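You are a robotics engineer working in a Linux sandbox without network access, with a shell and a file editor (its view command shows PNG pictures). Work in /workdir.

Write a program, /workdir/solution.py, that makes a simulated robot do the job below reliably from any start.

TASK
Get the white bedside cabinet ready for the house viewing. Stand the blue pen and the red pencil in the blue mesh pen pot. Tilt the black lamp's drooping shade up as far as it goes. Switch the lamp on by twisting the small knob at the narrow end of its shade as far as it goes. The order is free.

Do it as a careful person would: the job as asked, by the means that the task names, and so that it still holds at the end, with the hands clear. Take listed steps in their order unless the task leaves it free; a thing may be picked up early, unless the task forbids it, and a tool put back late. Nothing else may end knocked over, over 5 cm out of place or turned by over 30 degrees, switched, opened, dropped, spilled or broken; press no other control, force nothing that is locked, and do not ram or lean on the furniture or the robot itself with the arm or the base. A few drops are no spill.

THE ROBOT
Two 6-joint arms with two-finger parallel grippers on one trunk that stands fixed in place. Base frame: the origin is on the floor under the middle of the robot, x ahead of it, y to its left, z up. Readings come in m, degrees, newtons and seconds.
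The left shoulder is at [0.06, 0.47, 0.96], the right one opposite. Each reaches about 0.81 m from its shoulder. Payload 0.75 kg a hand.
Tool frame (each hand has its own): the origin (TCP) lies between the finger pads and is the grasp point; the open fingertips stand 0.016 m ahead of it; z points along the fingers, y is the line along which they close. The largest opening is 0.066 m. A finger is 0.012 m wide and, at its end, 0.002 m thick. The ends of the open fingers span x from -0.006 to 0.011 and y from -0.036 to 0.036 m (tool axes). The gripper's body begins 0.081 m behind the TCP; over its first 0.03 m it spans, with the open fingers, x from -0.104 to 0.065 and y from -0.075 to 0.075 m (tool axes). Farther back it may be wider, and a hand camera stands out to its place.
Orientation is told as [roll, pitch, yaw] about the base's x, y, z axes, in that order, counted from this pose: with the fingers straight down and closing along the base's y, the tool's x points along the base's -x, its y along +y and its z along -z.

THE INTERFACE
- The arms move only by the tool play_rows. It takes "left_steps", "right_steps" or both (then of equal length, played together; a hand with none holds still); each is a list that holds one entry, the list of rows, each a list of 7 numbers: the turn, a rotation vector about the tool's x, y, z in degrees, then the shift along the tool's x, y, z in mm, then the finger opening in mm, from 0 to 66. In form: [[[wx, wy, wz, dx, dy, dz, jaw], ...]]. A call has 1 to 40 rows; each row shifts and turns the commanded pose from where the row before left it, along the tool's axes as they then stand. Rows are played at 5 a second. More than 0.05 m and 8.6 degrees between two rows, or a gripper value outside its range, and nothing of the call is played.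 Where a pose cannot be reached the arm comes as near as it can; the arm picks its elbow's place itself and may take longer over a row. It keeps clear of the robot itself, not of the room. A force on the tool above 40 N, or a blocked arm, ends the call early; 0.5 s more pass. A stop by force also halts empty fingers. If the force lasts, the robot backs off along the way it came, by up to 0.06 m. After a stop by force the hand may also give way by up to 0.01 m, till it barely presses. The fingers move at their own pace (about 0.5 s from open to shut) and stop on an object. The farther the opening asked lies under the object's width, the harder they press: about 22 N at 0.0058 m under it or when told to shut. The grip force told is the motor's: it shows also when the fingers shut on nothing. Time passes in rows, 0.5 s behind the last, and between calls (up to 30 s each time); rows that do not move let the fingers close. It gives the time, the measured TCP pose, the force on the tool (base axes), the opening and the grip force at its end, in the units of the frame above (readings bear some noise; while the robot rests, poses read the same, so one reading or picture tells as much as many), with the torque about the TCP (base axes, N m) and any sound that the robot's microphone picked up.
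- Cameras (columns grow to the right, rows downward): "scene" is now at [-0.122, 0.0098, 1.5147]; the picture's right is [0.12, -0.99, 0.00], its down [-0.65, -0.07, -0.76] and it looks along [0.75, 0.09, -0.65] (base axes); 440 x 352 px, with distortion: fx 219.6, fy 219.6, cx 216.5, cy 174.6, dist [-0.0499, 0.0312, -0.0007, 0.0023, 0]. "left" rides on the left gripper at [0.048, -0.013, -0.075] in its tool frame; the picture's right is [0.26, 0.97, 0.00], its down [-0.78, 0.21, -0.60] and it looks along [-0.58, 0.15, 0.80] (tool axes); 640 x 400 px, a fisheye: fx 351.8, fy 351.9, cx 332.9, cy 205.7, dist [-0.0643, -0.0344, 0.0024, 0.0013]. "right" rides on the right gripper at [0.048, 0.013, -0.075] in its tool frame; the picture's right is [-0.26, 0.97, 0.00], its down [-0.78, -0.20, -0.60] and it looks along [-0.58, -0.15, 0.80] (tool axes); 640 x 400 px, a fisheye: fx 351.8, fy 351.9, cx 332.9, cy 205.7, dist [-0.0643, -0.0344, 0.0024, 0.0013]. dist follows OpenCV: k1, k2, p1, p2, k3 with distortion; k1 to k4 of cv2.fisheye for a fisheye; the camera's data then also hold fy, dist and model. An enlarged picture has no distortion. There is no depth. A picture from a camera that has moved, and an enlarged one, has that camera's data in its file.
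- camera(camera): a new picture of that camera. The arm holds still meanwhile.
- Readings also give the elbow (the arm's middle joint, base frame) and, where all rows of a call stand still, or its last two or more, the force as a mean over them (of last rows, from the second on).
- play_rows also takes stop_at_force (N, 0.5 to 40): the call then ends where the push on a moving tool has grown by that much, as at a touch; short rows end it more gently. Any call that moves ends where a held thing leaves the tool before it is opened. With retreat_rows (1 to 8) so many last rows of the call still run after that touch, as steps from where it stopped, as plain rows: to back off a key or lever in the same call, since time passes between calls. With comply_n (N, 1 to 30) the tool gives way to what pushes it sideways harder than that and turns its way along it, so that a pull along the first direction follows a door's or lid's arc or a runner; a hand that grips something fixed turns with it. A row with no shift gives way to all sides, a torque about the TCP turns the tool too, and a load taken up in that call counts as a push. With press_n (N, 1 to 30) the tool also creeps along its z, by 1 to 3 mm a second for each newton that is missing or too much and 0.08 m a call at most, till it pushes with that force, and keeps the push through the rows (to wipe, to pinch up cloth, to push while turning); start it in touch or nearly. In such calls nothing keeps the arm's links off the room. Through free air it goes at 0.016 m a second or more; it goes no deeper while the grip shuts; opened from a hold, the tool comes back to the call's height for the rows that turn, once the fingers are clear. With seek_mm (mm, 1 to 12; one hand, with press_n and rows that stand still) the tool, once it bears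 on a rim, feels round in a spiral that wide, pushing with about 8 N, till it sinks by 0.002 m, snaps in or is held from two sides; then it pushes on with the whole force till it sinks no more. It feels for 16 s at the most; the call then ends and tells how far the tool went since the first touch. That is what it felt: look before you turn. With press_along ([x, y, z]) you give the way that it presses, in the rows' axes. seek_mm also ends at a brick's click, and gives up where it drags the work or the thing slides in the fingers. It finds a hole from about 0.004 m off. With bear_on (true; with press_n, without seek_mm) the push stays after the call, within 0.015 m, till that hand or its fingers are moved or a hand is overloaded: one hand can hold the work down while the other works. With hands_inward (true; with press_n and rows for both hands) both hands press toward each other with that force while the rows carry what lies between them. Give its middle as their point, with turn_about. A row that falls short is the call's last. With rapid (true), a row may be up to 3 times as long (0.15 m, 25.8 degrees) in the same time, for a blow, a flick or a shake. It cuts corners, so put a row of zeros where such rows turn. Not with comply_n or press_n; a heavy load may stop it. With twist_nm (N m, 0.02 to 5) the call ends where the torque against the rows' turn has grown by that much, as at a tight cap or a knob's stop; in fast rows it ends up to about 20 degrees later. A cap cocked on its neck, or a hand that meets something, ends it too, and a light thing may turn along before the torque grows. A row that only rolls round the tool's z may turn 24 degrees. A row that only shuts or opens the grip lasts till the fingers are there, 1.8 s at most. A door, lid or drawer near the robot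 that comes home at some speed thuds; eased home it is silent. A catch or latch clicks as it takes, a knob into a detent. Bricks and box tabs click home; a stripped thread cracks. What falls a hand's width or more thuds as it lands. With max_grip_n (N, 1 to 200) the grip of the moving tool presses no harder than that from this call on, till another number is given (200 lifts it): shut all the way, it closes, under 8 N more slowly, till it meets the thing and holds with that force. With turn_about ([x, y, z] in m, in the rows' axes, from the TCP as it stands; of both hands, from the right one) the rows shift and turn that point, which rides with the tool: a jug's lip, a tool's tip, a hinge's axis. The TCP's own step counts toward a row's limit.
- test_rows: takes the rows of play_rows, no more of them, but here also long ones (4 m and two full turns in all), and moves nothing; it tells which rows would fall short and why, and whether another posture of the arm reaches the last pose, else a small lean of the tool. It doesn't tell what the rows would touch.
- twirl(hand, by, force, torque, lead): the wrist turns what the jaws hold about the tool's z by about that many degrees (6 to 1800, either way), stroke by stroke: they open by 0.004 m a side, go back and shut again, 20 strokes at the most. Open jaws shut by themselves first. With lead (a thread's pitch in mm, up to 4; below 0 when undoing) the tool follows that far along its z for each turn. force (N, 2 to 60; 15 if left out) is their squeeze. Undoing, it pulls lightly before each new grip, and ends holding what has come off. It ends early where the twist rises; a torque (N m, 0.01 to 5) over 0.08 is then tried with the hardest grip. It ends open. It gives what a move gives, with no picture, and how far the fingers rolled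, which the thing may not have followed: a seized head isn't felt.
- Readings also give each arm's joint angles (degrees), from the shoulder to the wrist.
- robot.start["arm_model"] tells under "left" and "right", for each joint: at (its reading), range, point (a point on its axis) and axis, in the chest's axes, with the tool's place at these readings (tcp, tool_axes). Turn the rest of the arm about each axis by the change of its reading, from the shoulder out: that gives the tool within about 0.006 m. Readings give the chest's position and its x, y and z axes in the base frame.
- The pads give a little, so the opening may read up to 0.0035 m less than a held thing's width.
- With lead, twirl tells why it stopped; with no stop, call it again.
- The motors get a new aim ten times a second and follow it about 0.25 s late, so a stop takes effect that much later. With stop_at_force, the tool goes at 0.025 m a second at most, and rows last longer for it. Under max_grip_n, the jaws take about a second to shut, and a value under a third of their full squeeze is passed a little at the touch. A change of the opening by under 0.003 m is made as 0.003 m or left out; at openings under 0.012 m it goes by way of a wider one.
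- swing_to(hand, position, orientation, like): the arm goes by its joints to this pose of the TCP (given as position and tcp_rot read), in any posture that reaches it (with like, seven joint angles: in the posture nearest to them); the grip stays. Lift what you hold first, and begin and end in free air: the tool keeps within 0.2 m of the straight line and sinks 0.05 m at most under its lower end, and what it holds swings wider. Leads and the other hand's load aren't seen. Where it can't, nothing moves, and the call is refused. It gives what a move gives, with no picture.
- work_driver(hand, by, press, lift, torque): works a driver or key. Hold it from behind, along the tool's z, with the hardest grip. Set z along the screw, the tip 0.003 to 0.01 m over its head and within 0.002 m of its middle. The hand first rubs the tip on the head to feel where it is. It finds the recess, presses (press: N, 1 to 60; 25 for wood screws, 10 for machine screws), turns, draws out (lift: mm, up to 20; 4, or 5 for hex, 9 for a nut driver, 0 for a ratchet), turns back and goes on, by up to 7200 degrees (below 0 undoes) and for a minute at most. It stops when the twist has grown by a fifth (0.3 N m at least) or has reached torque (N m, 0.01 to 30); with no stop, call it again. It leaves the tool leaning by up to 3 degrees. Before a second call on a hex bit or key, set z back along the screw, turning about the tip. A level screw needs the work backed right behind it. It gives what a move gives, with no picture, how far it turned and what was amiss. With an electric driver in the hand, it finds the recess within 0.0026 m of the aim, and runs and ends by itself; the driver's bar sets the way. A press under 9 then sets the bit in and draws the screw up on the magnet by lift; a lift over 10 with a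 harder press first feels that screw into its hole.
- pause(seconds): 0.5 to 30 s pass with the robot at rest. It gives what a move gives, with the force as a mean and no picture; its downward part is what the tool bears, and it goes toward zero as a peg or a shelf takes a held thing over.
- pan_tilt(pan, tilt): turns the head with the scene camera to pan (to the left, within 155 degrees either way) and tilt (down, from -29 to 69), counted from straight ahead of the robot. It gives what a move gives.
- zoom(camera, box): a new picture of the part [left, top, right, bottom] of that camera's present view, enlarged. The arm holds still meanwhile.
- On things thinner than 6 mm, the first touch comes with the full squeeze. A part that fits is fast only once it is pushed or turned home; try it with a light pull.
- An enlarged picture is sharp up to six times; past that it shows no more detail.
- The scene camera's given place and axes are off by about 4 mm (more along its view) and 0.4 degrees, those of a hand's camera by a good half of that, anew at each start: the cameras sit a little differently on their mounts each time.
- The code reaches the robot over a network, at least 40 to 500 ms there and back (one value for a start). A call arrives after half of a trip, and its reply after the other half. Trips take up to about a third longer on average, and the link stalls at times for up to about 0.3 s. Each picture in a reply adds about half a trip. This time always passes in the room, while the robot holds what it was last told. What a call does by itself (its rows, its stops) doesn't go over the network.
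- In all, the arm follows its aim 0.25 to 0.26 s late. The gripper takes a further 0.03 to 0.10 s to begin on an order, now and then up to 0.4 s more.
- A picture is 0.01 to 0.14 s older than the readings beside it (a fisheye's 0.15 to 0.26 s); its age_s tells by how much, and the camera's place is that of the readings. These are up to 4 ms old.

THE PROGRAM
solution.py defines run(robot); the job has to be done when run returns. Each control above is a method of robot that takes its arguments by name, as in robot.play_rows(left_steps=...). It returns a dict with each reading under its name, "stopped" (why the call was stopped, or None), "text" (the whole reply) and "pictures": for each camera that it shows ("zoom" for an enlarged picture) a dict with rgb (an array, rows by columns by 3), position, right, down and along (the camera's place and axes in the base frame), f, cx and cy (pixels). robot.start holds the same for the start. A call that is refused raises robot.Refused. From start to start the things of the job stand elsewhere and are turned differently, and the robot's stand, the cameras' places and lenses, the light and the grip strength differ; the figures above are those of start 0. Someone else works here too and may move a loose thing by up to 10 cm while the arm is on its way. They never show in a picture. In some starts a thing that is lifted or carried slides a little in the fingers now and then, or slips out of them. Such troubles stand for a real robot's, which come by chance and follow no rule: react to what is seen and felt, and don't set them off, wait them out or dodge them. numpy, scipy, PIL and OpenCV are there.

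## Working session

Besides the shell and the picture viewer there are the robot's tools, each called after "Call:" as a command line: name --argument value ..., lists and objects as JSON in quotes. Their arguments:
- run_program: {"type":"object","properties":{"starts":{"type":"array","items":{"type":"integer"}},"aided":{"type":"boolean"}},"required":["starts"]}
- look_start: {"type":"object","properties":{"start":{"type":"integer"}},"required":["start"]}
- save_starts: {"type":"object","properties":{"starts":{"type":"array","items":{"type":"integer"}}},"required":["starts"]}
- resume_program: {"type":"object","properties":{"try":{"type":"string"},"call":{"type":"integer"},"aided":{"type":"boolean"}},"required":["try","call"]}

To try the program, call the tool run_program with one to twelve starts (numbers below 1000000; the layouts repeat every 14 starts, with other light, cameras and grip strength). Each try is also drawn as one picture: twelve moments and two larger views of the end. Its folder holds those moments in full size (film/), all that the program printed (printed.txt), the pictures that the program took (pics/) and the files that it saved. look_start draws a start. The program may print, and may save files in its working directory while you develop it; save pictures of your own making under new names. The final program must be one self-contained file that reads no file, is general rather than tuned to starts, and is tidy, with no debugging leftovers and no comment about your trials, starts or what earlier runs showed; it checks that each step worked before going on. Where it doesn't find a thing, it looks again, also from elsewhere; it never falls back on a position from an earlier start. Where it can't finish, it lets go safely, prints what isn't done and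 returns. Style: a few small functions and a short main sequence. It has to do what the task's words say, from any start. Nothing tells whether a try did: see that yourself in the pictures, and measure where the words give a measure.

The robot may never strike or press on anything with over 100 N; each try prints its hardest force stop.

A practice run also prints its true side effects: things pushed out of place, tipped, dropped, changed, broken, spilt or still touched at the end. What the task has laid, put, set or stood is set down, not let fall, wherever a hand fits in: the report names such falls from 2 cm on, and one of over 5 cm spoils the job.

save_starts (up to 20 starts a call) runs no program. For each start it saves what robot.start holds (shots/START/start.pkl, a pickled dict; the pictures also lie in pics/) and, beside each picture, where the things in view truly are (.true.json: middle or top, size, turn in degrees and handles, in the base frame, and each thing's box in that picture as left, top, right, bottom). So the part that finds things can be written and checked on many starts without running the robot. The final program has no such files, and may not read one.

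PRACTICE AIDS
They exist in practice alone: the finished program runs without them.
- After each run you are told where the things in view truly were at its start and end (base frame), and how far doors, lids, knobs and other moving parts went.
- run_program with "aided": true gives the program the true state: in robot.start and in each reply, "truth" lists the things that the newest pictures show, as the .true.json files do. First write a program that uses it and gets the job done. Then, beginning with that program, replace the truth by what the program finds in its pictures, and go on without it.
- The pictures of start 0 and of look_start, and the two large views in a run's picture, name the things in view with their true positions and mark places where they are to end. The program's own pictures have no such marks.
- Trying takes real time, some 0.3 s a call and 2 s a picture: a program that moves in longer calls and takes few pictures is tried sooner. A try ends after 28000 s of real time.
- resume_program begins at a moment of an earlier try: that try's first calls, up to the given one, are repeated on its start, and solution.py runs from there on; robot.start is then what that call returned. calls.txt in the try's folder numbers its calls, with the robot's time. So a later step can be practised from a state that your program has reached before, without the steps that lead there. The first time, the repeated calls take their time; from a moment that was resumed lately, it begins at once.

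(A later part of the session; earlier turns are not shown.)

```bash
cd /workdir/dev; cat hook.py; cat lg.py; cat sm.py; cat ed.py; cat mont.py; cat potdata.py; cat t26.py; cat build.sh
```

```text
# ------------------------------------------------ development logging (not part of the final program)
import os, sys, time, pickle
np.set_printoptions(precision=4, suppress=True, linewidth=200)
import builtins
_log=open('log.txt','w'); _now=[0.]
def print(*a,**k):
    builtins.print(*a,file=_log,flush=True)
    if not str(a[0]).startswith((' ',)) and not str(a[0])[:1].isdigit(): builtins.print('%.0f'%_now[0],*[str(x)[:140] for x in a],flush=True)
_n=[0]; MOM=[0]; TRUTH={}
def _overlay(pic,ls):
    im=pic['rgb'][:,:,::-1].copy()
    for l,col in zip(ls,[(0,255,0),(0,200,255)]):
        s=l.skin()
        for u,v in project(pic,s[0,outline(pic,s,.004)]):
            if abs(u)<3000 and abs(v)<3000: cv2.circle(im,(int(u+.5),int(v+.5)),1 if col[1]==255 else 0,col,-1)
    return im
_fit=fit
def fit(pic,guess,spread,centre):
    t,s=_fit(pic,guess,spread,centre); _n[0]+=1
    print('  FIT %02d %s share %.2f'%(_n[0],type(t).__name__,s),'at',t.origin,'moved mm',((t.origin-guess.origin)*1000).round(1),'rot',Rotation.from_matrix(t.axes@guess.axes.T).as_rotvec(degrees=True).round(1),
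          *(['tilt %.1f'%(t.tilt-62.2),'cap moved',((t.shade().origin-guess.shade().origin)*1000).round(1)] if isinstance(t,Lamp) else ['z',t.axes[:,2].round(3)]))
    pickle.dump(dict(pic=pic,kind=type(guess).__name__,guess=tuple(guess),spread=spread,about=tuple(centre),result=tuple(t),share=s),open('fit%02d.pkl'%_n[0],'wb'))
    cv2.imwrite('fit%02d.png'%_n[0],_overlay(pic,[t,guess])); return t,s
_read=Arm.read
def _rd(self,r):
    _read(self,r); _now[0]=r['time']; h=self.hand; f=sys._getframe(1); names=[]
    while f and len(names)<5 and f.f_code.co_name!='run':
        if f.f_code.co_name not in('play','follow'): names.append(f.f_code.co_name+':%d'%f.f_lineno)
        f=f.f_back
    print('%5.1f'%r['time'],h[0],'<'.join(names[:2]),self.position,*(['lag',((self.aim[0]-self.position)*1000).round(1),Rotation.from_matrix(self.aim[1]@self.axes.T).as_rotvec(degrees=True).round(1)] if hasattr(self,'aim') else []),'F',r[h+'_wrist_force'],'o',r[h+'_opening'],'q',[round(q) for i,q in enumerate(r[h+'_joint angles']) if i!=2],(r.get('stopped') or '')[:150],r.get('heard') or '',*(['M',r[h+'_moment']] if MOM[0] else []))
    _truth(r); return r
def _truth(r):
    for t in r.get('truth',[]):
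        v=(t['centre'],t.get('now'),t.get('yaw'),t.get('tilt'))
        if TRUTH.get(t['name'])!=v and not any(w in t['name'] for w in ('cord','book','door')): print('     T',t['name'],*v)
        TRUTH[t['name']]=v
Arm.read=_rd
_cu=Room.close_up
def _close(self,*a):
    class P:
        def zoom(_,**k):
            r=rb.zoom(**k); _truth(r); return r
    rb=self.robot; self.robot=P()
    try: return _cu(self,*a)
    finally: self.robot=rb
Room.close_up=_close
_choose=Arm.choose
def _ch(self,options,course,*a,**k):
    o=_choose(self,options,course,*a,**k); c=course(*o); P=np.array([p[0] for p in c]);A=np.array([p[1] for p in c])
    cost,g,_=self.rate(P[None],A[None],k.get('floor',TOP)); print('  CHOOSE',o,'cost %.1f'%cost[0],'gaps',g[0].round(3),'joints',self.joints(P,A).round().astype(int).tolist()); return o
Arm.choose=_ch
_req=require
def require(c,why):
    if not c: print('  FAILED:',why)
    _req(c,why)
def resumed_room(robot):
    st=dict(robot.pause(seconds=.5)); st['pictures']={c:robot.camera(camera=c)['pictures'][c] for c in ('scene','left','right')}
    robot.start=st; room=Room(robot); room.survey(); return room
def snap(name,pic):
    cv2.imwrite(name+'.png',pic['rgb'][:,:,::-1]); pickle.dump(pic,open(name+'.pkl','wb'))
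#!/usr/bin/env python3
# lg.py RUN t0 t1 : compact log between robot times
import sys,re
run,t0,t1=sys.argv[1],float(sys.argv[2]),float(sys.argv[3]); pat=sys.argv[4] if len(sys.argv)>4 else None
t=0; out=[]
for l in open(f'/workdir/runs/{run}/log.txt'):
    m=re.match(r'\s*(\d+\.\d) [lr] ',l)
    if m: t=float(m.group(1))
    if not t0<=t<=t1: continue
    l=re.sub(r'\s+',' ',l.strip()).replace(' None','').replace('[ ','[').replace(' ]',']').replace(', ',' ')
    l=re.sub(r':\d+','',l); l=re.sub(r'(lag \[[^]]*\]) \[[^]]*\]',r'\1',l); l=l.replace('; the commanded pose is now the measured one','')
    if pat and not re.search(pat,l): continue
    if l.startswith('T ') and out: out[-1]+=' |'+l[1:].replace('lamp shade','sh').replace('lamp switch','sw').replace('desk lamp','L')
    else: out.append(l[:170])
print('\n'.join(out))
#!/usr/bin/env python3
# summary of runs
import sys,re,glob
for run in sys.argv[1:]:
  for d in sorted(glob.glob(f'/workdir/runs/{run}*')):
    L=open(d+'/log.txt').read().split('\n'); o=[]
    sq=lambda s:re.sub(r'\s+',' ',s).replace('[ ','[').replace(' ]',']').strip()
    for l in L:
        if re.match(r'\s+(KNOB|MISS|INPOT|LIT)',l): o.append(sq(l)[:26].replace('KNOB ','K').replace('MISS ','M'))
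        if 'TOUCH' in l: o.append('T'+sq(l).split()[-1][:-1])
        if 'FAILED' in l: o.append(sq(l)[:70])
    sh={}
    for l in L:
        m=re.search(r'FIT \d+ (\w+) share ([\d.]+)',l)
        if m: sh.setdefault(m.group(1),[]).append(float(m.group(2)))
    lamp=[sq(l)[12:] for l in L if 'T desk lamp' in l]
    print(d.split('/')[-1],' '.join(o),'| min share',{k:sorted(v)[:2] for k,v in sh.items()},'| lamp',lamp[-1:] )
class Ed:
    def __init__(s,f='/workdir/dev/sol.py'): s.f=f; s.s=open(f).read()
    def rep(s,a,b):
        assert s.s.count(a)>=1,a
        s.s=s.s.replace(a,b)
    def between(s,a,b,new):
        i=s.s.index(a); j=s.s.index(b,i) if b else len(s.s); s.s=s.s[:i]+new+s.s[j:]
    def save(s): open(s.f,'w').write(s.s)
import sys,cv2,numpy as np,glob
def mont(files,out='/workdir/tmp/a.png',cols=3,w=600,label=True):
    ims=[]
    for f in files:
        im=cv2.imread(f) if isinstance(f,str) else f
        s=w/im.shape[1]; im=cv2.resize(im,None,fx=s,fy=s,interpolation=cv2.INTER_AREA if s<1 else cv2.INTER_CUBIC)
        if label and isinstance(f,str): cv2.putText(im,'/'.join(f.split('/')[-3:]).replace('/pics/',' ')[:-4],(4,14),0,0.45,(0,255,255),1)
        ims.append(im)
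    rows=[]
    for i in range(0,len(ims),cols):
        r=ims[i:i+cols]; H=max(x.shape[0] for x in r)
        r=np.hstack([np.pad(x,((0,H-x.shape[0]),(0,0),(0,0))) for x in r])
        rows.append(r)
    W=max(r.shape[1] for r in rows)
    cv2.imwrite(out,np.vstack([np.pad(r,((0,0),(0,W-r.shape[1]),(0,0))) for r in rows]))
if __name__=='__main__':
    mont(sys.argv[3:],cols=int(sys.argv[1]),w=int(sys.argv[2]))
from fits import *
import re
def potdata(pat):
    """head pot pictures at surveys with the true contents"""
    out=[]
    for run in sorted(glob.glob(f'../runs/{pat}')):
        if not glob.glob(run+'/log.txt'): continue
        L=open(run+'/log.txt').read().split('\n'); state=0; seen=set()
        for i,l in enumerate(L):
            if re.search(r'grip:\d+<set_down',l) and any('FLOOR' in x for x in L[max(0,i-25):i]): state+=1
            m=re.search(r'FIT (\d+) Pot',l)
            if m and state not in seen and any('Lamp share' in x for x in L[max(0,i-4):i]):
                d=load(f'{run}/fit{m.group(1)}.pkl')
                if 'fisheye'==d['pic'].get('model'): continue
                seen.add(state); out.append((run[8:],state,d['pic'],d['result']))
    return out
if __name__=='__main__':
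    from mont import mont
    D=potdata('019_*'); ims=[]
    for s in (1,2):
      for run,state,p,pot in D:
        if state==s:
            c=project(p,pot.at(0,0,.08)).astype(int); ims.append(p['rgb'][max(0,c[1]-150):c[1]+150,max(0,c[0]-130):c[0]+130,::-1].copy())
    print([(r,s) for r,s,_,_ in D],D[0][2]['rgb'].shape)
    mont(ims,cols=6,w=290)
from potdata import *
import sol,io,contextlib
for run,state,p,pot in [d for pat in ('017_*','019_*','02*') for d in potdata(pat)]:
    class R: lifted={Pen,Pencil}; head=None; close_up=staticmethod(lambda *a:p)
    R.pot=pot; b=io.StringIO()
    with contextlib.redirect_stdout(b): r=[bool(is_in_pot(k,R)) for k in (Pen,Pencil)]
    if r!=[state>0,state>1]: print(run,state,r,b.getvalue().split('\n')[0])
#!/bin/bash
cat /workdir/dev/sol.py /workdir/dev/hook.py $1 > /workdir/solution.py
```

```bash
cd /workdir/dev; cat ../runs/021_start108/printed.txt; ls ../runs/021_start108 | head -20; python3 sm.py 021
```

```text
136 standing the pen in the pot: the right hand does not see the pot where it was
211 standing the pen in the pot: stopped in row 1 (left hand): the held thing left the tool; the commanded pose is now the measured one
263 standing the pen in the pot: the right hand does not see the pot where it was
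316 standing the pen in the pot: the right hand does not see the pot where it was
626 standing the pen in the pot: stopped in row 4 (left hand): the held thing left the tool; the commanded pose is now the measured one
675 All done.
calls.txt
film
film.png
fit01.pkl
fit01.png
fit02.pkl
fit02.png
fit03.pkl
fit03.png
fit04.pkl
fit04.png
fit05.pkl
fit05.png
fit06.pkl
fit06.png
fit07.pkl
fit07.png
fit08.pkl
fit08.png
fit09.pkl
021_start100 T-0.4 M[1.3 2.3 0.5] INPOT Pen 0.0 0.05 T2.5 M[3.9 1.1 2.4] INPOT Pencil 1.0 0.05 K[-0.7 0.2 0.8] K[0.3 -0.6 -1.1] LIT 0.9952411283537064 INPOT Pen 1.0 0.05 INPOT Pencil 1.0 0.04 LIT 0.9960244173620603 | min share {'Lamp': [0.81, 0.83], 'Pot': [0.81, 0.82], 'Pen': [0.79, 0.81], 'Pencil': [0.79, 0.8]} | lamp ['[0.516, -0.092, 0.871] None -90.0 0']
021_start101 T0.9 M[0.2 1.7 0.] INPOT Pen 0.0 0.03 T2.9 M[5.7 2.3 3.] INPOT Pencil 1.0 0.04 K[0.2 0.6 -1.6] K[-1.1 0.6 0.9] K[0.1 -0.4 0.7] LIT 0.9989849663571924 INPOT Pen 1.0 0.03 INPOT Pencil 1.0 0.03 LIT 0.9975497383027316 | min share {'Lamp': [0.72, 0.76], 'Pot': [0.56, 0.77], 'Pen': [0.56, 0.65], 'Pencil': [0.76, 0.8]} | lamp ['[0.47, -0.095, 0.871] None -88.0 0']
021_start102 FAILED: the left hand does not see the pen where it was T2.2 M[7.4 1.3 4.1] INPOT Pen 0.0 0.06 T-1.1 M[2.1 0.8 0.3] INPOT Pencil 1.0 0.06 K[-0.9 0.2 -0.5] K[0.6 1. -0.7] LIT 0.9997303512084503 INPOT Pen 1.0 0.05 INPOT Pencil 1.0 0.06 LIT 0.9997609544617984 | min share {'Lamp': [0.72, 0.74], 'Pot': [0.82, 0.86], 'Pen': [0.0, 0.63], 'Pencil': [0.77, 0.78]} | lamp ['[0.469, -0.092, 0.871] None -90.0 0']
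021_start103 T0.9 M[1.9 0.5 0.4] INPOT Pen 0.0 0.09 T5.2 M[6.3 3.1 3.9] INPOT Pencil 0.67 0.07 K[-0.8 1. 0.2] K[-0.1 0.4 -0.7] LIT 0.9974940507235645 INPOT Pen 0.67 0.08 INPOT Pencil 0.67 0.07 LIT 0.9995391903241002 | min share {'Lamp': [0.73, 0.81], 'Pot': [0.69, 0.72], 'Pen': [0.56, 0.56], 'Pencil': [0.79, 0.8]} | lamp ['[0.468, -0.093, 0.871] None -90.0 0']
021_start104 T-1.7 M[0.6 0.8 0.2] INPOT Pen 0.0 0.09 T1.5 FAILED: the left hand does not see the pencil where it was FAILED: the right hand does not see the pot where it was FAILED: the right hand does not see the pot where it was FAILED: the right hand does not see the pot where it was K[-0.8 1. 0.1] K[-0.7 -0.2 -0.7] LIT 0.9994438630121423 INPOT Pen 0.0 0.08 FAILED: the right hand does not see the pot where it was FAILED: the right hand does not see the pot where it was FAILED: the right hand does not see the pot where it was FAILED: the right hand does not see the pot where it was LIT 0.9994046705338023 | min share {'Lamp': [0.76, 0.82], 'Pot': [0.42, 0.45], 'Pen': [0.75, 0.77], 'Pencil': [0.0, 0.84]} | lamp ['[0.468, -0.092, 0.871] None -88.0 0']
021_start105 T2.7 M[0.3 5.7 0.3] INPOT Pen 0.0 0.02 T0.9 M[4.5 4. 2.2] INPOT Pencil 0.47 0.03 K[0.2 0.1 0.5] K[0. 0. 0.1] LIT 0.9959424783494346 INPOT Pen 0.53 0.02 INPOT Pencil 0.5 0.02 LIT 0.9959950431323531 | min share {'Lamp': [0.72, 0.82], 'Pot': [0.74, 0.77], 'Pen': [0.67, 0.72], 'Pencil': [0.72, 0.77]} | lamp ['[0.47, -0.051, 0.871] None -88.0 0']
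021_start106 T-1.6 M[0.1 0.1 0.] INPOT Pen 0.0 0.12 T2. M[4. 0.1 2.1] INPOT Pencil 0.03 0.11 FAILED: the left hand does not see the pencil where it was INPOT Pencil 0.03 0.16 INPOT Pencil 0.03 0.15 INPOT Pencil 0.03 0.16 K[-1. 1.3 0.4] K[-0.2 1. 0.2] LIT 0.9997657063567166 INPOT Pen 0.03 0.1 INPOT Pencil 0.03 0.11 INPOT Pencil 0.03 0.11 INPOT Pencil 0.03 0.1 INPOT Pencil 0.03 0.11 INPOT Pencil 0.03 0.1 LIT 0.9984335794474383 | min share {'Lamp': [0.77, 0.84], 'Pot': [0.62, 0.76], 'Pen': [0.72, 0.74], 'Pencil': [0.0, 0.0]} | lamp ['[0.516, -0.093, 0.871] None -90.0 0']
021_start107 T-1.2 M[0.9 1.2 0.3] INPOT Pen 0.0 0.09 T0.3 M[1. 1.4 0.3] INPOT Pencil 0.67 0.07 K[-0.5 0.9 0.2] K[-1.9 -1.7 0.8] K[-0.4 1.6 -1.] LIT 0.9996719719846372 INPOT Pen 0.67 0.08 INPOT Pencil 0.67 0.08 LIT 0.9995923795547883 | min share {'Lamp': [0.78, 0.81], 'Pot': [0.79, 0.79], 'Pen': [0.72, 0.75], 'Pencil': [0.79, 0.81]} | lamp ['[0.468, -0.094, 0.871] None -88.0 0']
021_start108 FAILED: the right hand does not see the pot where it was FAILED: stopped in row 7 (left hand): the force on the tool passed its T1.1 M[1.3 2.5 0.6] FAILED: stopped in row 1 (left hand): the held thing left the tool; th INPOT Pen 0.0 0.46 FAILED: the right hand does not see the pot where it was FAILED: stopped in row 4 (left hand): the force on the tool passed its INPOT Pen 0.0 0.45 FAILED: the right hand does not see the pot where it was FAILED: stopped in row 4 (left hand): the force on the tool passed its INPOT Pen 0.0 0.46 T1.2 M[1.8 2.4 0.5] INPOT Pencil 1.0 0.47 K[0. -0.3 -0.1] K[-0.3 0.6 0.6] LIT 0.9994374220278321 INPOT Pen 1.0 0.49 T1.1 M[4.9 0.7 2.] FAILED: stopped in row 4 (left hand): the held thing left the tool; th INPOT Pen 1.0 0.11 INPOT Pencil 1.0 0.11 LIT 0.9992380079942171 | min share {'Lamp': [0.6, 0.78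], 'Pot': [0.42, 0.46], 'Pen': [0.56, 0.81], 'Pencil': [0.79, 0.8]} | lamp ['[0.472, -0.094, 0.871] None -91.0 0']
021_start109 T0.7 M[1. 0.8 0.3] INPOT Pen 0.0 0.02 T-0.6 M[1.3 0.6 0.3] INPOT Pencil 0.87 0.02 K[0.3 -1.3 -1.1] K[0.5 -2.5 -0.1] K[0.3 0.7 -0.] LIT 0.9988408361740796 INPOT Pen 0.9 0.03 INPOT Pencil 0.9 0.03 LIT 0.9968618474588614 | min share {'Lamp': [0.71, 0.8], 'Pot': [0.71, 0.8], 'Pen': [0.54, 0.54], 'Pencil': [0.79, 0.81]} | lamp ['[0.466, -0.092, 0.871] None -89.0 0']
021_start110 FAILED: the left hand does not see the pen where it was T-1.4 M[0.9 5.7 0.1] INPOT Pen 0.0 0.03 T-3.1 M[1.4 0.7 0.2] INPOT Pencil 1.0 0.03 K[2.2 -2.9 -0.6] K[-0.4 1.2 0.4] K[-0.9 -0.2 0.5] LIT 0.9976785629657288 INPOT Pen 1.0 0.03 INPOT Pencil 1.0 0.02 LIT 0.9996126292058416 | min share {'Lamp': [0.76, 0.85], 'Pot': [0.76, 0.79], 'Pen': [0.0, 0.58], 'Pencil': [0.45, 0.49]} | lamp ['[0.469, -0.094, 0.871] None -90.0 0']
021_start111 T2.9 M[1.3 3.8 0.7] INPOT Pen 0.0 0.12 T2.4 M[0.7 3.4 0.5] INPOT Pencil 1.0 0.37 K[2.1 -0.6 -1.7] K[-1.2 -0.3 -0.3] K[-0.2 0.3 -0.2] LIT 0.9958475925954501 INPOT Pen 1.0 0.3 INPOT Pen 1.0 0.3 INPOT Pen 1.0 0.29 INPOT Pen 1.0 0.29 INPOT Pen 1.0 0.29 INPOT Pencil 1.0 0.29 LIT 0.9970757394865181 | min share {'Lamp': [0.66, 0.82], 'Pot': [0.67, 0.75], 'Pen': [0.0, 0.0], 'Pencil': [0.8, 0.8]} | lamp ['[0.469, -0.092, 0.871] None -88.0 0']
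```

```bash
cd /workdir/dev; python3 lg.py 021_start108 115 235
```

```text
116.3 r grip<look_at [0.2585 -0.4198 1.1339] lag [-0.1 -1.3 5.1] F [4.1 2.2 -2.3] o 0.066 q [14 -28 102 0 105 14]
CHOOSE ((0.28 -0.18 0.97) 180) cost 0.2 gaps [0.1] joints [[53 15 107 6 24 -23]]
121.8 r travel<look_at [0.3216 -0.1174 0.9315] lag [4. 6.9 4.7] F [-7.4 -10.7 -0.7] o 0.066 q [52 3 119 5 25 -23]
122.8 r move<travel [0.3219 -0.116 0.9314] lag [3.7 5.5 4.8] F [-6.6 -7.8 0.6] o 0.066 q [52 3 119 5 25 -23]
123.9 r move<travel [0.3258 -0.111 0.9359] lag [3.5 6. 5.1] F [-7.8 -11.0 0.1] o 0.066 q [52 3 118 6 24 -23]
FIT 11 Pot share 0.97 at [0.4976 0.1494 0.7179] moved mm [-0.4 -0.6 -2.1] rot [0. 0. 0.] z [0. -0.001 1.]
FIT 12 Pot share 0.77 at [0.5123 0.1343 0.7088] moved mm [14.8 -15.1 -9.1] rot [0.9 4.1 -3.9] z [0.072 -0.019 0.997]
127.3 l grip<pick_up [0.2582 0.4204 1.1291] lag [-2.5 0.1 6.9] F [0.5 1.4 -4.6] o 0.066 q [14 -27 103 0 105 14]
CHOOSE (1 62 0) cost 0.1 gaps [0.061 0.052 0.035] joints [[-58 66 45 19 90 -141] [-57 67 51 19 84 -142] [-56 68 55 20 78 -142]]
133.8 l travel<pick_up [0.3688 0.069 0.8329] lag [-0.1 -5.3 7.7] F [-15.6 25.1 0.5] o 0.066 q [59 56 46 -18 99 138]
134.9 l move<travel [0.3696 0.0681 0.8329] lag [-0.9 -4.4 7.7] F [-15.2 27.0 0.3] o 0.066 q [59 57 46 -18 99 138]
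135.9 l move<travel [0.3691 0.0638 0.8392] lag [-1.3 -4.4 9.] F [-2.9 6.9 2.0] o 0.066 q [60 57 44 -19 100 139]
FIT 13 Pot share 0.50 at [0.5118 0.1345 0.7093] moved mm [14.3 -14.8 -8.6] rot [1.2 4. -4.1] z [0.069 -0.023 0.997]
FAILED: the right hand does not see the pot where it was
standing the pen in the pot: the right hand does not see the pot where it was
137.9 l grip<let_go [0.3691 0.0637 0.8391] lag [-1.3 -4.3 9.1] F [-2.2 5.8 1.7] o 0.066 q [60 57 44 -19 100 139]
138.7 l relax<let_go [0.3679 0.0655 0.8397] lag [1.2 -1.8 7.4] F [-11.9 21.9 0.9] o 0.066 q [60 57 44 -19 101 139]
139.6 l grip<let_go [0.3679 0.0655 0.8397] lag [1.2 -1.8 7.4] F [-11.0 20.8 0.8] o 0.066 q [60 57 44 -19 101 139]
141.9 l move<back_off [0.3626 0.0422 0.8942] lag [0.2 -5.2 -2.] F [9.0 -17.0 0.9] o 0.066 q [61 63 21 -20 116 135] stopped in row 7 (left hand): the force on the tool pas
FAILED: stopped in row 7 (left hand): the force on the tool passed its limit at 40 N (the readings are from after the stop)
142.7 r grip<let_go [0.3266 -0.1077 0.9387] lag [2.7 2.7 2.3] F [-3.6 -3.9 -0.3] o 0.066 q [53 3 117 6 24 -23]
143.7 r grip<let_go [0.3266 -0.1077 0.9387] lag [0. 0. 8.] F [-3.9 -3.6 -0.9] o 0.066 q [53 4 117 6 24 -23]
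145.8 r move<back_off [0.3083 -0.1347 0.9721] lag [-0.8 -1.9 15.6] F [8.7 11.4 -1.1] o 0.066 q [52 -5 120 5 31 -23]
147.0 r move<back_off [0.3054 -0.14 0.9842] lag [1.3 1.5 19.1] F [0.3 2.2 -9.7] o 0.066 q [52 -7 120 5 33 -22]
153.3 l travel<park [0.2597 0.4239 1.125] lag [0.3 -3.9 5.] F [2.5 -1.6 -7.0] o 0.066 q [11 -28 104 2 104 12]
154.4 l move<travel [0.2593 0.4247 1.1256] lag [0.7 -4.7 4.4] F [3.3 -2.3 -6.2] o 0.066 q [11 -28 104 2 104 11]
155.4 l move<travel [0.2572 0.4218 1.1319] lag [3.5 -6.5 2.5] F [-5.3 3.1 -11.8] o 0.066 q [14 -28 103 0 105 13]
160.1 r travel<park [0.2592 -0.4201 1.1168] lag [0.8 0.1 13.2] F [0.0 0.8 -9.1] o 0.066 q [13 -28 106 1 103 13]
161.1 r move<travel [0.2593 -0.4206 1.1172] lag [0.7 0.6 12.8] F [1.4 0.5 -7.6] o 0.066 q [13 -28 105 1 103 13]
162.5 r move<travel [0.2594 -0.422 1.1294] lag [1.3 2.6 13.4] F [-1.7 -2.2 -9.7] o 0.066 q [14 -28 103 0 104 14]
FIT 14 Lamp share 0.92 at [0.4786 -0.0919 0.7094] moved mm [-0.2 0. 0.3] rot [-0. 0. 0.3] tilt 35.2 cap moved [-0. 0.1 0.1]
FIT 15 Pot share 0.98 at [0.4976 0.1493 0.7179] moved mm [-0.4 -0.7 -2.1] rot [0. 0. 0.] z [0. -0.001 1.]
FIT 16 Pen share 0.98 at [0.3847 0.144 0.7238] moved mm [0.7 0. -0.2] rot [-0.1 0. -1.3] z [0.195 0.981 -0.001]
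167.9 r grip<look_at [0.2595 -0.4216 1.131] lag [1.2 2.2 11.8] F [0.9 -1.1 -5.4] o 0.066 q [14 -28 103 0 104 14]
CHOOSE ((0.28 -0.18 0.97) 180) cost 0.2 gaps [0.1] joints [[53 15 107 5 24 -23]]
173.4 r travel<look_at [0.3249 -0.1138 0.9284] lag [0.7 3.3 7.8] F [-7.1 -10.7 0.5] o 0.066 q [52 4 119 6 23 -24]
174.5 r move<travel [0.3248 -0.1126 0.928] lag [0.8 2.1 8.2] F [-7.5 -9.9 2.0] o 0.066 q [52 4 119 6 22 -24]
175.5 r move<travel [0.3257 -0.112 0.9313] lag [0.7 3.6 13.] F [-4.8 -8.8 -4.8] o 0.066 q [52 4 118 6 24 -24]
FIT 17 Pot share 0.97 at [0.4975 0.1493 0.718] moved mm [-0.5 -0.7 -2.] rot [0. 0. 0.] z [0. -0. 1.]
FIT 18 Pot share 0.77 at [0.5127 0.134 0.7089] moved mm [15.1 -15.3 -9.] rot [1.1 4.3 -4.1] z [0.074 -0.022 0.997]
178.5 l grip<pick_up [0.2578 0.4217 1.1346] lag [2.9 -6.4 -0.2] F [-0.1 0.5 -1.5] o 0.066 q [14 -28 102 0 105 13]
CHOOSE (1 62 0) cost 0.1 gaps [0.06 0.052 0.035] joints [[-58 66 45 19 90 -141] [-57 67 51 19 84 -141] [-56 68 55 20 78 -142]]
185.1 l travel<pick_up [0.3701 0.0586 0.8557] lag [-1.4 5.2 -15.2] F [-14.8 26.4 -0.6] o 0.066 q [60 55 44 -18 100 138]
186.1 l move<travel [0.3707 0.0576 0.8562] lag [-2. 6.2 -15.7] F [-7.0 12.9 1.1] o 0.066 q [60 55 44 -18 100 138]
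187.4 l move<travel [0.3691 0.0621 0.8429] lag [-2.4 7.9 -16.4] F [5.2 -8.4 5.1] o 0.066 q [60 56 45 -18 99 139]
FIT 19 Pot share 0.52 at [0.5122 0.1341 0.7097] moved mm [14.7 -15.2 -8.3] rot [1.2 4. -4.1] z [0.069 -0.025 0.997]
FIT 20 Pen share 0.88 at [0.3681 0.1261 0.7177] moved mm [-16.6 -18. -11.1] rot [-8.3 1.9 2.4] z [0.152 0.977 -0.149]
191.4 l move<pick_up [0.362 0.0847 0.7657] lag [0.4 4.8 4.1] F [13.4 -21.9 -7.1] o 0.066 q [57 52 67 -13 76 143]
192.5 l move<pick_up [0.3614 0.0892 0.7696] lag [1.3 5. 4.3] F [13.0 -21.1 -7.2] o 0.066 q [57 51 68 -13 76 143]
FIT 21 Pen share 0.83 at [0.3683 0.131 0.7198] moved mm [0.2 5. 2.] rot [3. -0.1 1.8] z [0.121 0.988 -0.097]
194.2 l grip<pick_up [0.3617 0.0897 0.7698] lag [1. 4.5 4.1] F [12.1 -19.8 -6.6] o 0.036 q [57 51 68 -13 76 143]
195.9 l move<touch_down [0.367 0.0961 0.759] lag [-1.7 10.6 -14.2] F [-7.9 10.7 3.7] o 0.036 q [56 52 68 -14 75 145]
197.2 l move<touch_down [0.367 0.1041 0.7461] lag [-3.4 13.3 -15.3] F [-2.4 2.9 2.9] o 0.036 q [56 54 68 -15 75 145]
198.2 l move<touch_down [0.3652 0.1082 0.7436] lag [-3.3 11.8 -12.8] F [4.8 -7.7 2.2] o 0.036 q [56 54 69 -15 75 145]
205.0 l press<touch_down [0.3653 0.1086 0.7336] lag [-3.4 11.4 -2.8] F [-6.3 8.0 8.9] o 0.0364 q [56 55 69 -15 74 145]
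205.8 l relax<touch_down [0.3646 0.1099 0.7339] lag [0.7 -1.3 7.7] F [5.6 -7.8 -0.9] o 0.036 q [56 55 69 -15 75 145]
TOUCH Pen (1 62 0) [-0.7 3.2 1.1]
FIT 22 Pen share 0.56 at [0.3697 0.1323 0.7206] moved mm [1.4 1.3 -0.2] rot [-0.5 0.6 0.4] z [0.113 0.988 -0.108]
MISS [1.3 2.5 0.6]
207.5 l grip<pick_up [0.3642 0.1104 0.7336] lag [1.1 -1.8 8.] F [7.0 -9.5 0.4] o 0.0108 q [56 55 69 -15 75 145] | pen [0.385 0.163 0.725] 78.0 1
209.8 l move<back_off [0.3557 0.0921 0.7733] lag [5.8 -8.9 24.7] F [-4.0 7.2 -5.5] o 0.0118 q [58 54 62 -14 85 144] | pen [0.368 0.142 0.733] 81.0 61
210.8 l move<back_off [0.3562 0.0914 0.775] lag [11.1 -17.2 47.8] F [4.2 -6.9 0.1] o 0.0 q [58 54 62 -14 86 144] stopped in row 1 (left hand): the held thing left the too | pen [0.37 0.141 0.726] 82.0 54
FAILED: stopped in row 1 (left hand): the held thing left the tool
standing the pen in the pot: stopped in row 1 (left hand): the held thing left the tool
211.7 l grip<let_go [0.3562 0.0915 0.775] lag [0. -0.1 0.] F [0.9 -2.0 0.2] o 0.0 q [58 54 62 -14 86 144]
212.6 l relax<let_go [0.3551 0.0929 0.7756] lag [1.1 -1.4 7.4] F [1.9 -2.7 0.7] o 0.0 q [58 54 62 -14 86 144]
214.0 l grip<let_go [0.3541 0.0933 0.7755] lag [2.1 -1.8 7.5] F [-1.1 2.8 2.2] o 0.0658 q [58 54 62 -14 86 144]
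216.1 l move<back_off [0.3521 0.071 0.8218] lag [1.7 -3.8 7.7] F [-15.1 26.2 1.9] o 0.0658 q [59 55 51 -13 97 143]
216.9 r grip<let_go [0.3266 -0.1093 0.9348] lag [-0.2 0.9 9.5] F [0.9 0.2 -0.5] o 0.066 q [53 4 118 5 24 -23]
217.8 r relax<let_go [0.3239 -0.1125 0.9322] lag [2.7 3.2 10.6] F [-4.2 -6.7 -4.3] o 0.066 q [53 4 118 5 26 -23]
218.7 r grip<let_go [0.3239 -0.1124 0.9323] lag [2.7 3.1 10.5] F [-3.9 -5.5 -3.6] o 0.066 q [53 4 118 5 26 -23]
220.7 r move<back_off [0.305 -0.1388 0.9703] lag [0.9 -1. 12.3] F [9.0 12.5 -0.6] o 0.066 q [52 -5 119 4 34 -23]
222.0 r move<back_off [0.305 -0.1422 0.9786] lag [1.8 1.5 16.2] F [1.5 4.2 -7.3] o 0.066 q [52 -6 119 4 35 -22]
228.6 l travel<park [0.2631 0.4196 1.1203] lag [-3.1 0.4 9.7] F [0.8 -0.9 -8.9] o 0.0658 q [14 -26 104 0 104 14]
229.6 l move<travel [0.2633 0.4197 1.1211] lag [-3.3 0.3 8.9] F [-0.1 -2.1 -9.0] o 0.0658 q [14 -26 103 0 104 14]
230.7 l move<travel [0.2597 0.4201 1.1294] lag [-3. 0.2 9.5] F [1.1 1.3 -9.6] o 0.0658 q [14 -27 103 0 105 14]
```

```bash
cd /workdir/dev; python3 lg.py 021_start108 590 660 | cut -c1-230; python3 mont.py 3 600 ../runs/021_start108/fit12.png ../runs/021_start108/fit13.png ../runs/021_start108/fit22.png
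```

```text
593.9 l press<touch_down [0.3523 0.0799 0.735] lag [2.9 -1.8 32.3] F [-13.0 19.3 8.9] o 0.0363 q [58 57 64 -13 76 149]
594.7 l relax<touch_down [0.3515 0.0809 0.7351] lag [0.8 -1. 7.9] F [5.3 -8.7 0.0] o 0.036 q [58 57 64 -13 77 149]
TOUCH Pen (1 62 0) [2.1 -3. 1.1]
FIT 77 Pen share 0.84 at [0.3527 0.1105 0.7216] moved mm [1.4 2.3 -0.3] rot [-0.5 -0.9 0.8] z [0.062 0.992 -0.113]
MISS [4.9 0.7 2.]
596.4 l grip<pick_up [0.3509 0.082 0.7344] lag [1.4 -2.1 8.6] F [5.9 -9.2 0.2] o 0.0087 q [58 57 64 -13 77 149] | pen [0.37 0.142 0.726] 82.0 59
598.6 l move<back_off [0.3461 0.0645 0.7824] lag [2.4 -8. 17.1] F [-7.5 14.2 -2.4] o 0.0087 q [60 56 55 -12 88 148] | pen [0.364 0.125 0.774] 82.0 56
599.9 l move<back_off [0.347 0.0598 0.7882] lag [4. -11.4 28.5] F [0.4 -0.7 -7.7] o 0.0087 q [60 56 54 -12 89 148] | pen [0.365 0.12 0.779] 82.0 57
601.1 l move<back_off [0.3483 0.0554 0.7993] lag [4.2 -10.3 28.7] F [0.4 0.6 -8.8] o 0.0087 q [60 55 54 -12 89 148] | pen [0.367 0.115 0.788] 82.0 58
CHOOSE (-90,) cost 6.7 gaps [0.043 0.027 0.015] joints [[-21 36 76 -63 62 -82] [-20 38 78 -66 60 -77] [-23 49 80 -62 50 -71]]
605.9 l travel<hang_over_pot [0.482 0.139 0.9774] lag [5.7 1.3 8.7] F [-16.5 7.1 0.3] o 0.0087 q [21 25 88 63 62 81] | pen [0.47 0.114 0.906] -121.0 91
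607.0 l move<travel [0.4828 0.1389 0.9775] lag [4.9 1.4 8.6] F [-15.9 5.6 0.2] o 0.0087 q [21 25 88 63 61 81] | pen [0.471 0.113 0.906] -118.0 91
608.3 l move<travel [0.4891 0.1411 0.9826] lag [3.6 0.5 12.2] F [-10.8 5.1 -1.1] o 0.0087 q [21 25 87 64 61 81] | pen [0.479 0.115 0.911] -105.0 92
FIT 78 Pot share 0.88 at [0.498 0.1494 0.7175] moved mm [-0. -0.6 -2.5] rot [-0.1 0. 0.] z [0.001 0.001 1.] | pen [0.479 0.115 0.911] -104.0 92
FIT 79 Pot share 0.76 at [0.5121 0.135 0.7084] moved mm [14.1 -14.4 -9.1] rot [1.2 4.2 -3.9] z [0.073 -0.023 0.997]
FIT 80 Pen share 0.88 at [0.4763 0.1166 0.9331] moved mm [-12.7 -17.3 -17.8] rot [-8.6 -1.9 7.9] z [0.025 -0.06 -0.998]
FIT 81 Pen share 0.91 at [0.4796 0.1141 0.9318] moved mm [3.3 -2.5 -1.3] rot [1.1 1.5 -0.2] z [-0.002 -0.041 -0.999]
FIT 82 Pen share 0.89 at [0.4783 0.117 0.931] moved mm [-1.3 2.9 -0.8] rot [-1.4 -0.3 1.3] z [0.004 -0.065 -0.998]
STICK [0.4784 0.1156 0.9101] [0.0036 -0.0649 -0.9979]
612.9 l move<hang_over_pot [0.4982 0.1536 0.9711] lag [0.7 -1.9 7.6] F [-16.8 6.3 -1.6] o 0.0087 q [21 26 82 52 63 90] | pen [0.49 0.14 0.897] 109.0 85
614.0 l move<hang_over_pot [0.4979 0.1516 0.9716] lag [1.6 -1.7 14.8] F [-2.5 2.8 -0.5] o 0.0087 q [21 26 82 52 62 90] | pen [0.49 0.138 0.897] 107.0 86
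615.0 l move<hang_over_pot [0.4986 0.1508 0.9738] lag [1.9 -0.8 19.7] F [-10.5 3.2 -6.1] o 0.0087 q [21 26 82 52 62 90] | pen [0.491 0.137 0.899] 105.0 86
616.1 l move<hang_over_pot [0.4988 0.1509 0.9747] lag [2. 0.1 23.7] F [0.4 -0.5 -7.1] o 0.0087 q [21 26 82 52 62 90] | pen [0.491 0.136 0.9] 104.0 86
617.4 l move<hang_over_pot [0.4988 0.1511 0.9756] lag [2. 0.7 26.9] F [-5.1 0.2 -7.6] o 0.0087 q [21 26 82 52 63 90] | pen [0.492 0.136 0.899] 83.0 88 | pen [0.493 0.136 0.9] 82.0 88 | pen [0.493 0.136 0.9] 81.0 88
FIT 83 Pot share 0.90 at [0.4982 0.1494 0.7172] moved mm [0.2 -0.6 -2.8] rot [-0. 0. 0.] z [0.001 0. 1.] | pen [0.493 0.136 0.901] 81.0 88 | pen [0.493 0.136 0.901] 80.0 88
FIT 84 Pot share 0.78 at [0.5122 0.1353 0.7083] moved mm [14. -14.2 -8.9] rot [1.5 4.5 -4.] z [0.078 -0.028 0.997]
FIT 85 Pen share 0.90 at [0.4898 0.1347 0.9234] moved mm [2.3 -0.5 2.3] rot [-1.3 -0.3 1.2] z [-0.004 0.066 -0.998]
FIT 86 Pen share 0.91 at [0.4926 0.1323 0.9215] moved mm [2.9 -2.3 -1.8] rot [-0.5 -0.7 0.1] z [0.008 0.057 -0.998]
FIT 87 Pen share 0.90 at [0.4915 0.135 0.921] moved mm [-1.1 2.6 -0.6] rot [0.8 0.2 -0.8] z [0.006 0.071 -0.997]
STICK [0.4917 0.1365 0.9] [0.0062 0.0713 -0.9974]
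622.3 l move<put_in_pot [0.4953 0.1538 0.9635] lag [0.2 -1.8 5.2] F [6.6 -2.0 4.1] o 0.0085 q [21 26 84 51 61 91] | pen [0.488 0.14 0.887] 100.0 86
623.4 l move<put_in_pot [0.4939 0.1521 0.9629] lag [1.8 -2. 11.] F [-7.2 3.6 -0.5] o 0.0085 q [22 26 84 51 61 91] | pen [0.486 0.139 0.885] 103.0 86
624.4 l move<put_in_pot [0.4939 0.1514 0.9641] lag [3.3 -1.4 15.6] F [-4.4 2.0 -2.0] o 0.0085 q [22 26 84 52 61 91] | pen [0.486 0.137 0.886] 102.0 86
626.3 l move<put_in_pot [0.4959 0.1474 0.9423] lag [-0.4 -2.1 -18.4] F [-5.2 1.6 -0.5] o 0.0 q [22 28 84 50 59 90] stopped in row 4 (left hand): the held thing left the t | pen [0.5 0.148 0.783] 155.0 93 | pencil [0.513 0.132 0.79
FAILED: stopped in row 4 (left hand): the held thing left the tool
standing the pen in the pot: stopped in row 4 (left hand): the held thing left the tool
627.2 l grip<let_go [0.4959 0.1473 0.9424] lag [0. 0.1 -0.1] F [-2.2 0.0 -0.4] o 0.0 q [22 28 84 50 59 90]
628.0 l relax<let_go [0.494 0.1484 0.9412] lag [1.9 -1.1 9.2] F [-12.0 5.2 -1.0] o 0.0 q [22 28 84 49 60 91]
629.3 l grip<let_go [0.494 0.1484 0.9412] lag [1.9 -1.1 9.2] F [-5.1 1.5 1.0] o 0.0655 q [22 28 84 49 60 91]
631.4 l move<back_off [0.4949 0.1892 0.9601] lag [-0. 1.4 23.8] F [13.7 -5.6 -4.2] o 0.0655 q [18 26 84 47 66 92]
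632.8 l move<back_off [0.4945 0.1905 0.9823] lag [0.3 1.5 25.3] F [6.1 -1.9 -5.6] o 0.0655 q [18 23 84 47 67 93]
633.7 r grip<let_go [0.3275 -0.1075 0.9348] lag [1.1 -0.5 7.8] F [-1.6 -1.4 -0.6] o 0.066 q [52 4 117 6 24 -24]
634.6 r relax<let_go [0.3249 -0.1105 0.9322] lag [2.6 3. 10.6] F [-3.9 -6.4 -4.4] o 0.066 q [52 4 117 6 25 -23]
635.4 r grip<let_go [0.3249 -0.1104 0.9323] lag [2.6 2.9 10.5] F [-3.4 -6.2 -3.9] o 0.066 q [52 4 117 6 25 -23]
637.5 r move<back_off [0.3069 -0.1367 0.9702] lag [-0.1 -1.4 12.2] F [8.7 12.6 -1.4] o 0.066 q [52 -4 119 5 34 -23]
638.7 r move<back_off [0.3051 -0.1392 0.9784] lag [1.6 -0.2 16.1] F [2.8 7.0 -5.2] o 0.066 q [52 -6 119 5 34 -22]
643.8 l travel<park [0.2641 0.4186 1.1265] lag [-4.1 1.4 3.5] F [11.1 -3.6 7.9] o 0.0655 q [14 -26 102 0 104 14]
644.9 l move<travel [0.2638 0.419 1.1265] lag [-3.8 1. 3.5] F [9.6 -4.3 8.1] o 0.0655 q [14 -26 102 0 104 14]
649.6 r travel<park [0.2589 -0.42 1.1227] lag [1.1 0. 7.3] F [0.5 0.6 -8.7] o 0.066 q [14 -27 104 0 105 14]
650.7 r move<travel [0.2589 -0.4208 1.1232] lag [1.1 0.8 6.8] F [1.8 1.7 -7.6] o 0.066 q [14 -27 104 0 105 14]
651.8 r move<travel [0.2601 -0.4195 1.1283] lag [1. 0.3 8.5] F [1.7 -2.2 -7.1] o 0.066 q [14 -27 103 0 105 14]
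FIT 88 Lamp share 0.88 at [0.4769 -0.0919 0.712] moved mm [-0.1 -0. 0.1] rot [-0. -0. -0.1] tilt 35.3 cap moved [-0.2 -0. 0.1]
FIT 89 Pot share 0.86 at [0.4973 0.1491 0.7184] moved mm [-0.7 -0.9 -1.6] rot [0. 0. 0.] z [0. -0.001 1.]
INPOT Pen 1.0 0.11
FIT 90 Lamp share 0.88 at [0.4769 -0.0919 0.712] moved mm [-0. 0. -0.] rot [0. -0. 0.] tilt 35.3 cap moved [-0. -0. -0.]
FIT 91 Pot share 0.87 at [0.4972 0.149 0.7186] moved mm [-0.8 -1. -1.4] rot [0.1 0. 0.] z [0. -0.001 1.]
INPOT Pencil 1.0 0.11
FIT 92 Lamp share 0.88 at [0.4771 -0.0919 0.7117] moved mm [0.2 -0. -0.2] rot [0. 0. -0.1] tilt 35.3 cap moved [0.3 -0. -0.2]
FIT 93 Pot share 0.86 at [0.4972 0.149 0.7186] moved mm [-0.8 -1. -1.4] rot [0.1 0. 0.] z [0. -0.002 1.]
```

View /workdir/tmp/a.png

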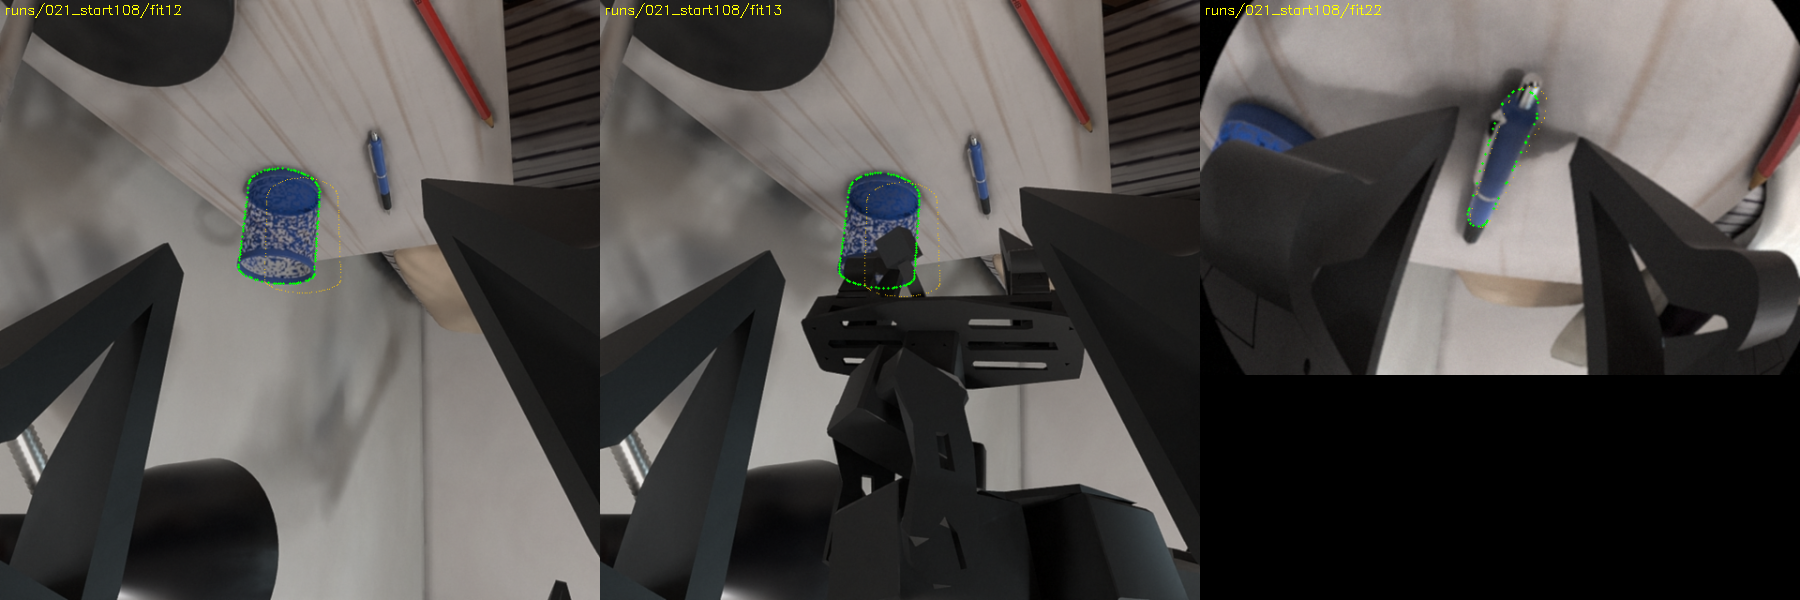

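```bash
cd /workdir/dev; python3 mont.py 3 600 ../runs/021_start108/fit85.png ../runs/021_start108/fit86.png ../runs/021_start108/fit77.png; grep -n "T pencil\|T pen pot\|T pot" ../runs/021_start108/log.txt | tail -8; grep -n -A4 "^626.3" ../runs/021_start108/log.txt | cut -c1-250; tail -5 ../runs/021_start108/calls.txt; grep -n " 62[2-8]\.[0-9]" ../runs/021_start108/calls.txt | cut -c1-200; ls ../runs/021_start108 | grep -v fit
```

```text
311:     T pencil [0.515, 0.137, 0.861] None -78.0 82
313:     T pencil [0.518, 0.136, 0.863] None -82.0 82
315:     T pencil [0.512, 0.142, 0.814] None -78.0 77
317:     T pencil [0.516, 0.14, 0.816] None -79.0 77
320:     T pencil [0.518, 0.138, 0.808] None -78.0 77
322:     T pencil [0.518, 0.138, 0.808] None -79.0 77
324:     T pencil [0.494, 0.131, 0.796] None -105.0 87
489:     T pencil [0.513, 0.132, 0.799] None -87.0 89
487:626.3 l move:485<put_in_pot:811 [0.4959 0.1474 0.9423] lag [ -0.4  -2.1 -18.4] [ 1.7 -0.2  0.2] F [-5.2, 1.6, -0.5] o 0.0 q [22, 28, 84, 50, 59, 90] stopped in row 4 (left hand): the held thing left the tool; the commanded pose is now the measure
488-     T pen [0.5, 0.148, 0.783] None 155.0 93
489-     T pencil [0.513, 0.132, 0.799] None -87.0 89
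490-  FAILED: stopped in row 4 (left hand): the held thing left the tool; the commanded pose is now the measured one
491-standing the pen in the pot: stopped in row 4 (left hand): the held thing left the tool; the commanded pose is now the measured one
452 667.6 s play_rows
453 668.7 s play_rows
454 668.8 s camera
455 673.6 s play_rows
456 674.7 s play_rows
415:415 622.3 s play_rows
416:416 623.4 s play_rows
417:417 624.4 s play_rows
418:418 626.3 s play_rows
419:419 627.2 s play_rows
420:420 628.0 s swing_to
calls.txt
film
film.png
log.txt
pics
printed.txt
solution.py
```

View /workdir/tmp/a.png

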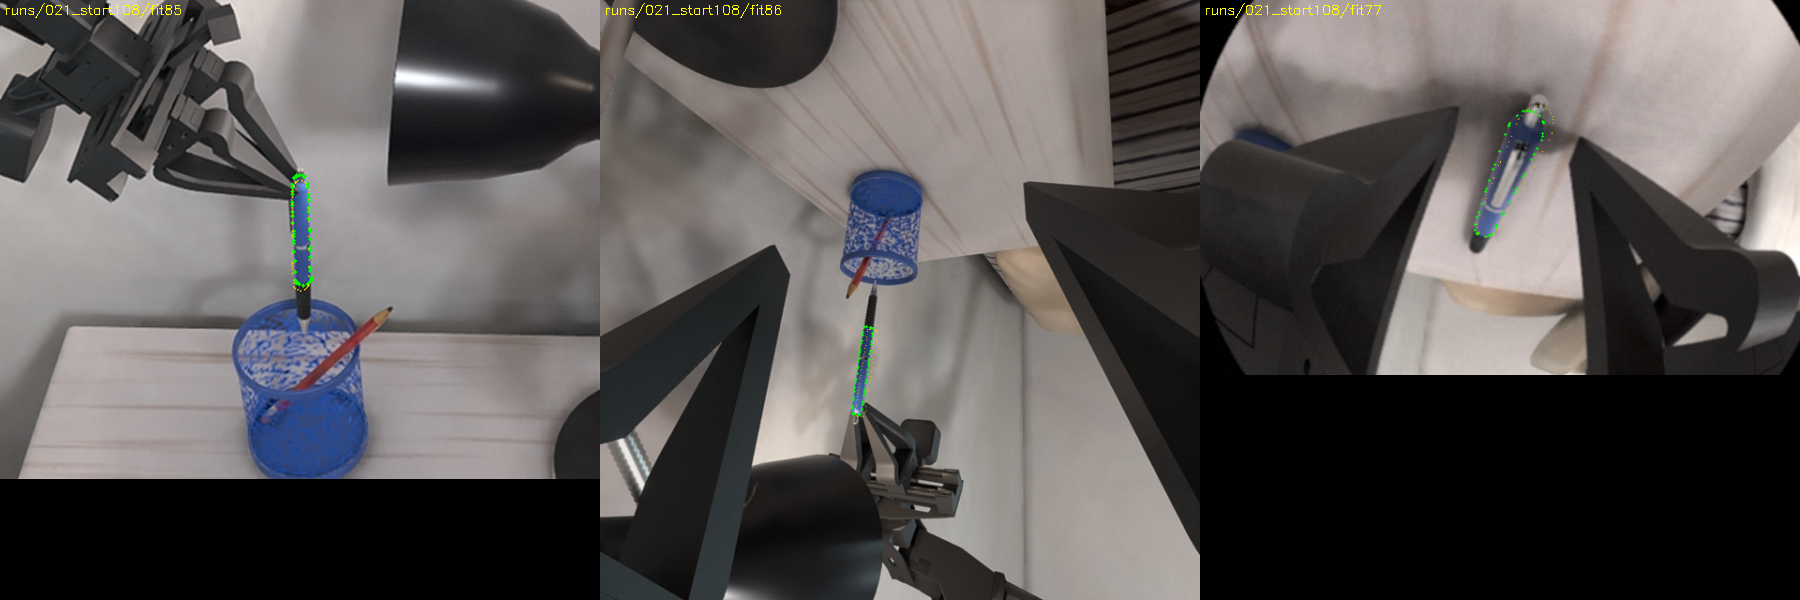

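```bash
cd /workdir/dev; cat > /workdir/solution.py <<'E'
def run(robot):
    robot.pause(seconds=1)
E
grep -l "left the tool\|closed on nothing\|not seen in the hand" ../runs/0*/log.txt
```

```text
../runs/017_start0/log.txt
../runs/017_start3/log.txt
../runs/017_start5/log.txt
../runs/020_start13/log.txt
../runs/021_start108/log.txt
```

Call:
resume_program --try "021_start108" --call 419 --aided true

```text
start 108: the program ran to its end; ended at 630 s after 1 calls; force stops 3, the hardest at 40 N; side effects: none; picture: runs/022_start108/film.png
truly, at the start (base frame, m): pen middle [0.388, 0.162, 0.725], turned 79.0 degrees; pen pot middle [0.495, 0.147, 0.769], turned 153.0 degrees; pencil middle [0.303, 0.04, 0.724], turned 103.0 degrees; lamp shade middle [0.447, -0.001, 0.986], turned to -28.0 degrees (shut -30.0, open 35.0); lamp switch middle [0.454, -0.053, 1.063], turned to -0.0 degrees (shut 0.0, open 90.0); desk lamp middle [0.46, -0.095, 0.871], turned -82.0 degrees
truly, at the end (base frame, m): pen middle [0.331, 0.2, 0.726], turned 91.0 degrees; pen pot middle [0.495, 0.147, 0.769], turned 153.0 degrees; pencil middle [0.499, 0.13, 0.796], turned -99.0 degrees; lamp shade middle [0.474, 0.001, 1.047], turned to 34.4 degrees (shut -30.0, open 35.0); desk lamp middle [0.472, -0.094, 0.871], turned -91.0 degrees; cabinet left door middle [0.308, 0.165, 0.43], turned to 0.0 degrees (shut 0.0, open 105.0); tide pools book cover middle [0.452, 0.047, 0.445], turned to -0.0 degrees (shut 0.0, open 180.0); book middle [0.45, 0.047, 0.436], turned -90.0 degrees
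truly, parts that move: lamp shade turns from -30 (shut) to 35 (open) degrees: -28 at the start, -28.3 to 35 on the way, 34.4 at the end; lamp switch turns from 0 (shut) to 90 (open) degrees: -0 at the start, -0 to 90 on the way, 90 at the end; tide pools book cover turns from 0 (shut) to 180 (open) degrees: -0 at the start, -0 to -0 on the way, -0 at the end; cabinet left door turns from 0 (shut) to 105 (open) degrees: 0 at the start, 0 to 0 on the way, 0 at the end; cabinet right door turns from 0 (shut) to 105 (open) degrees: 0 at the start, 0 to 0 on the way, 0 at the end
```

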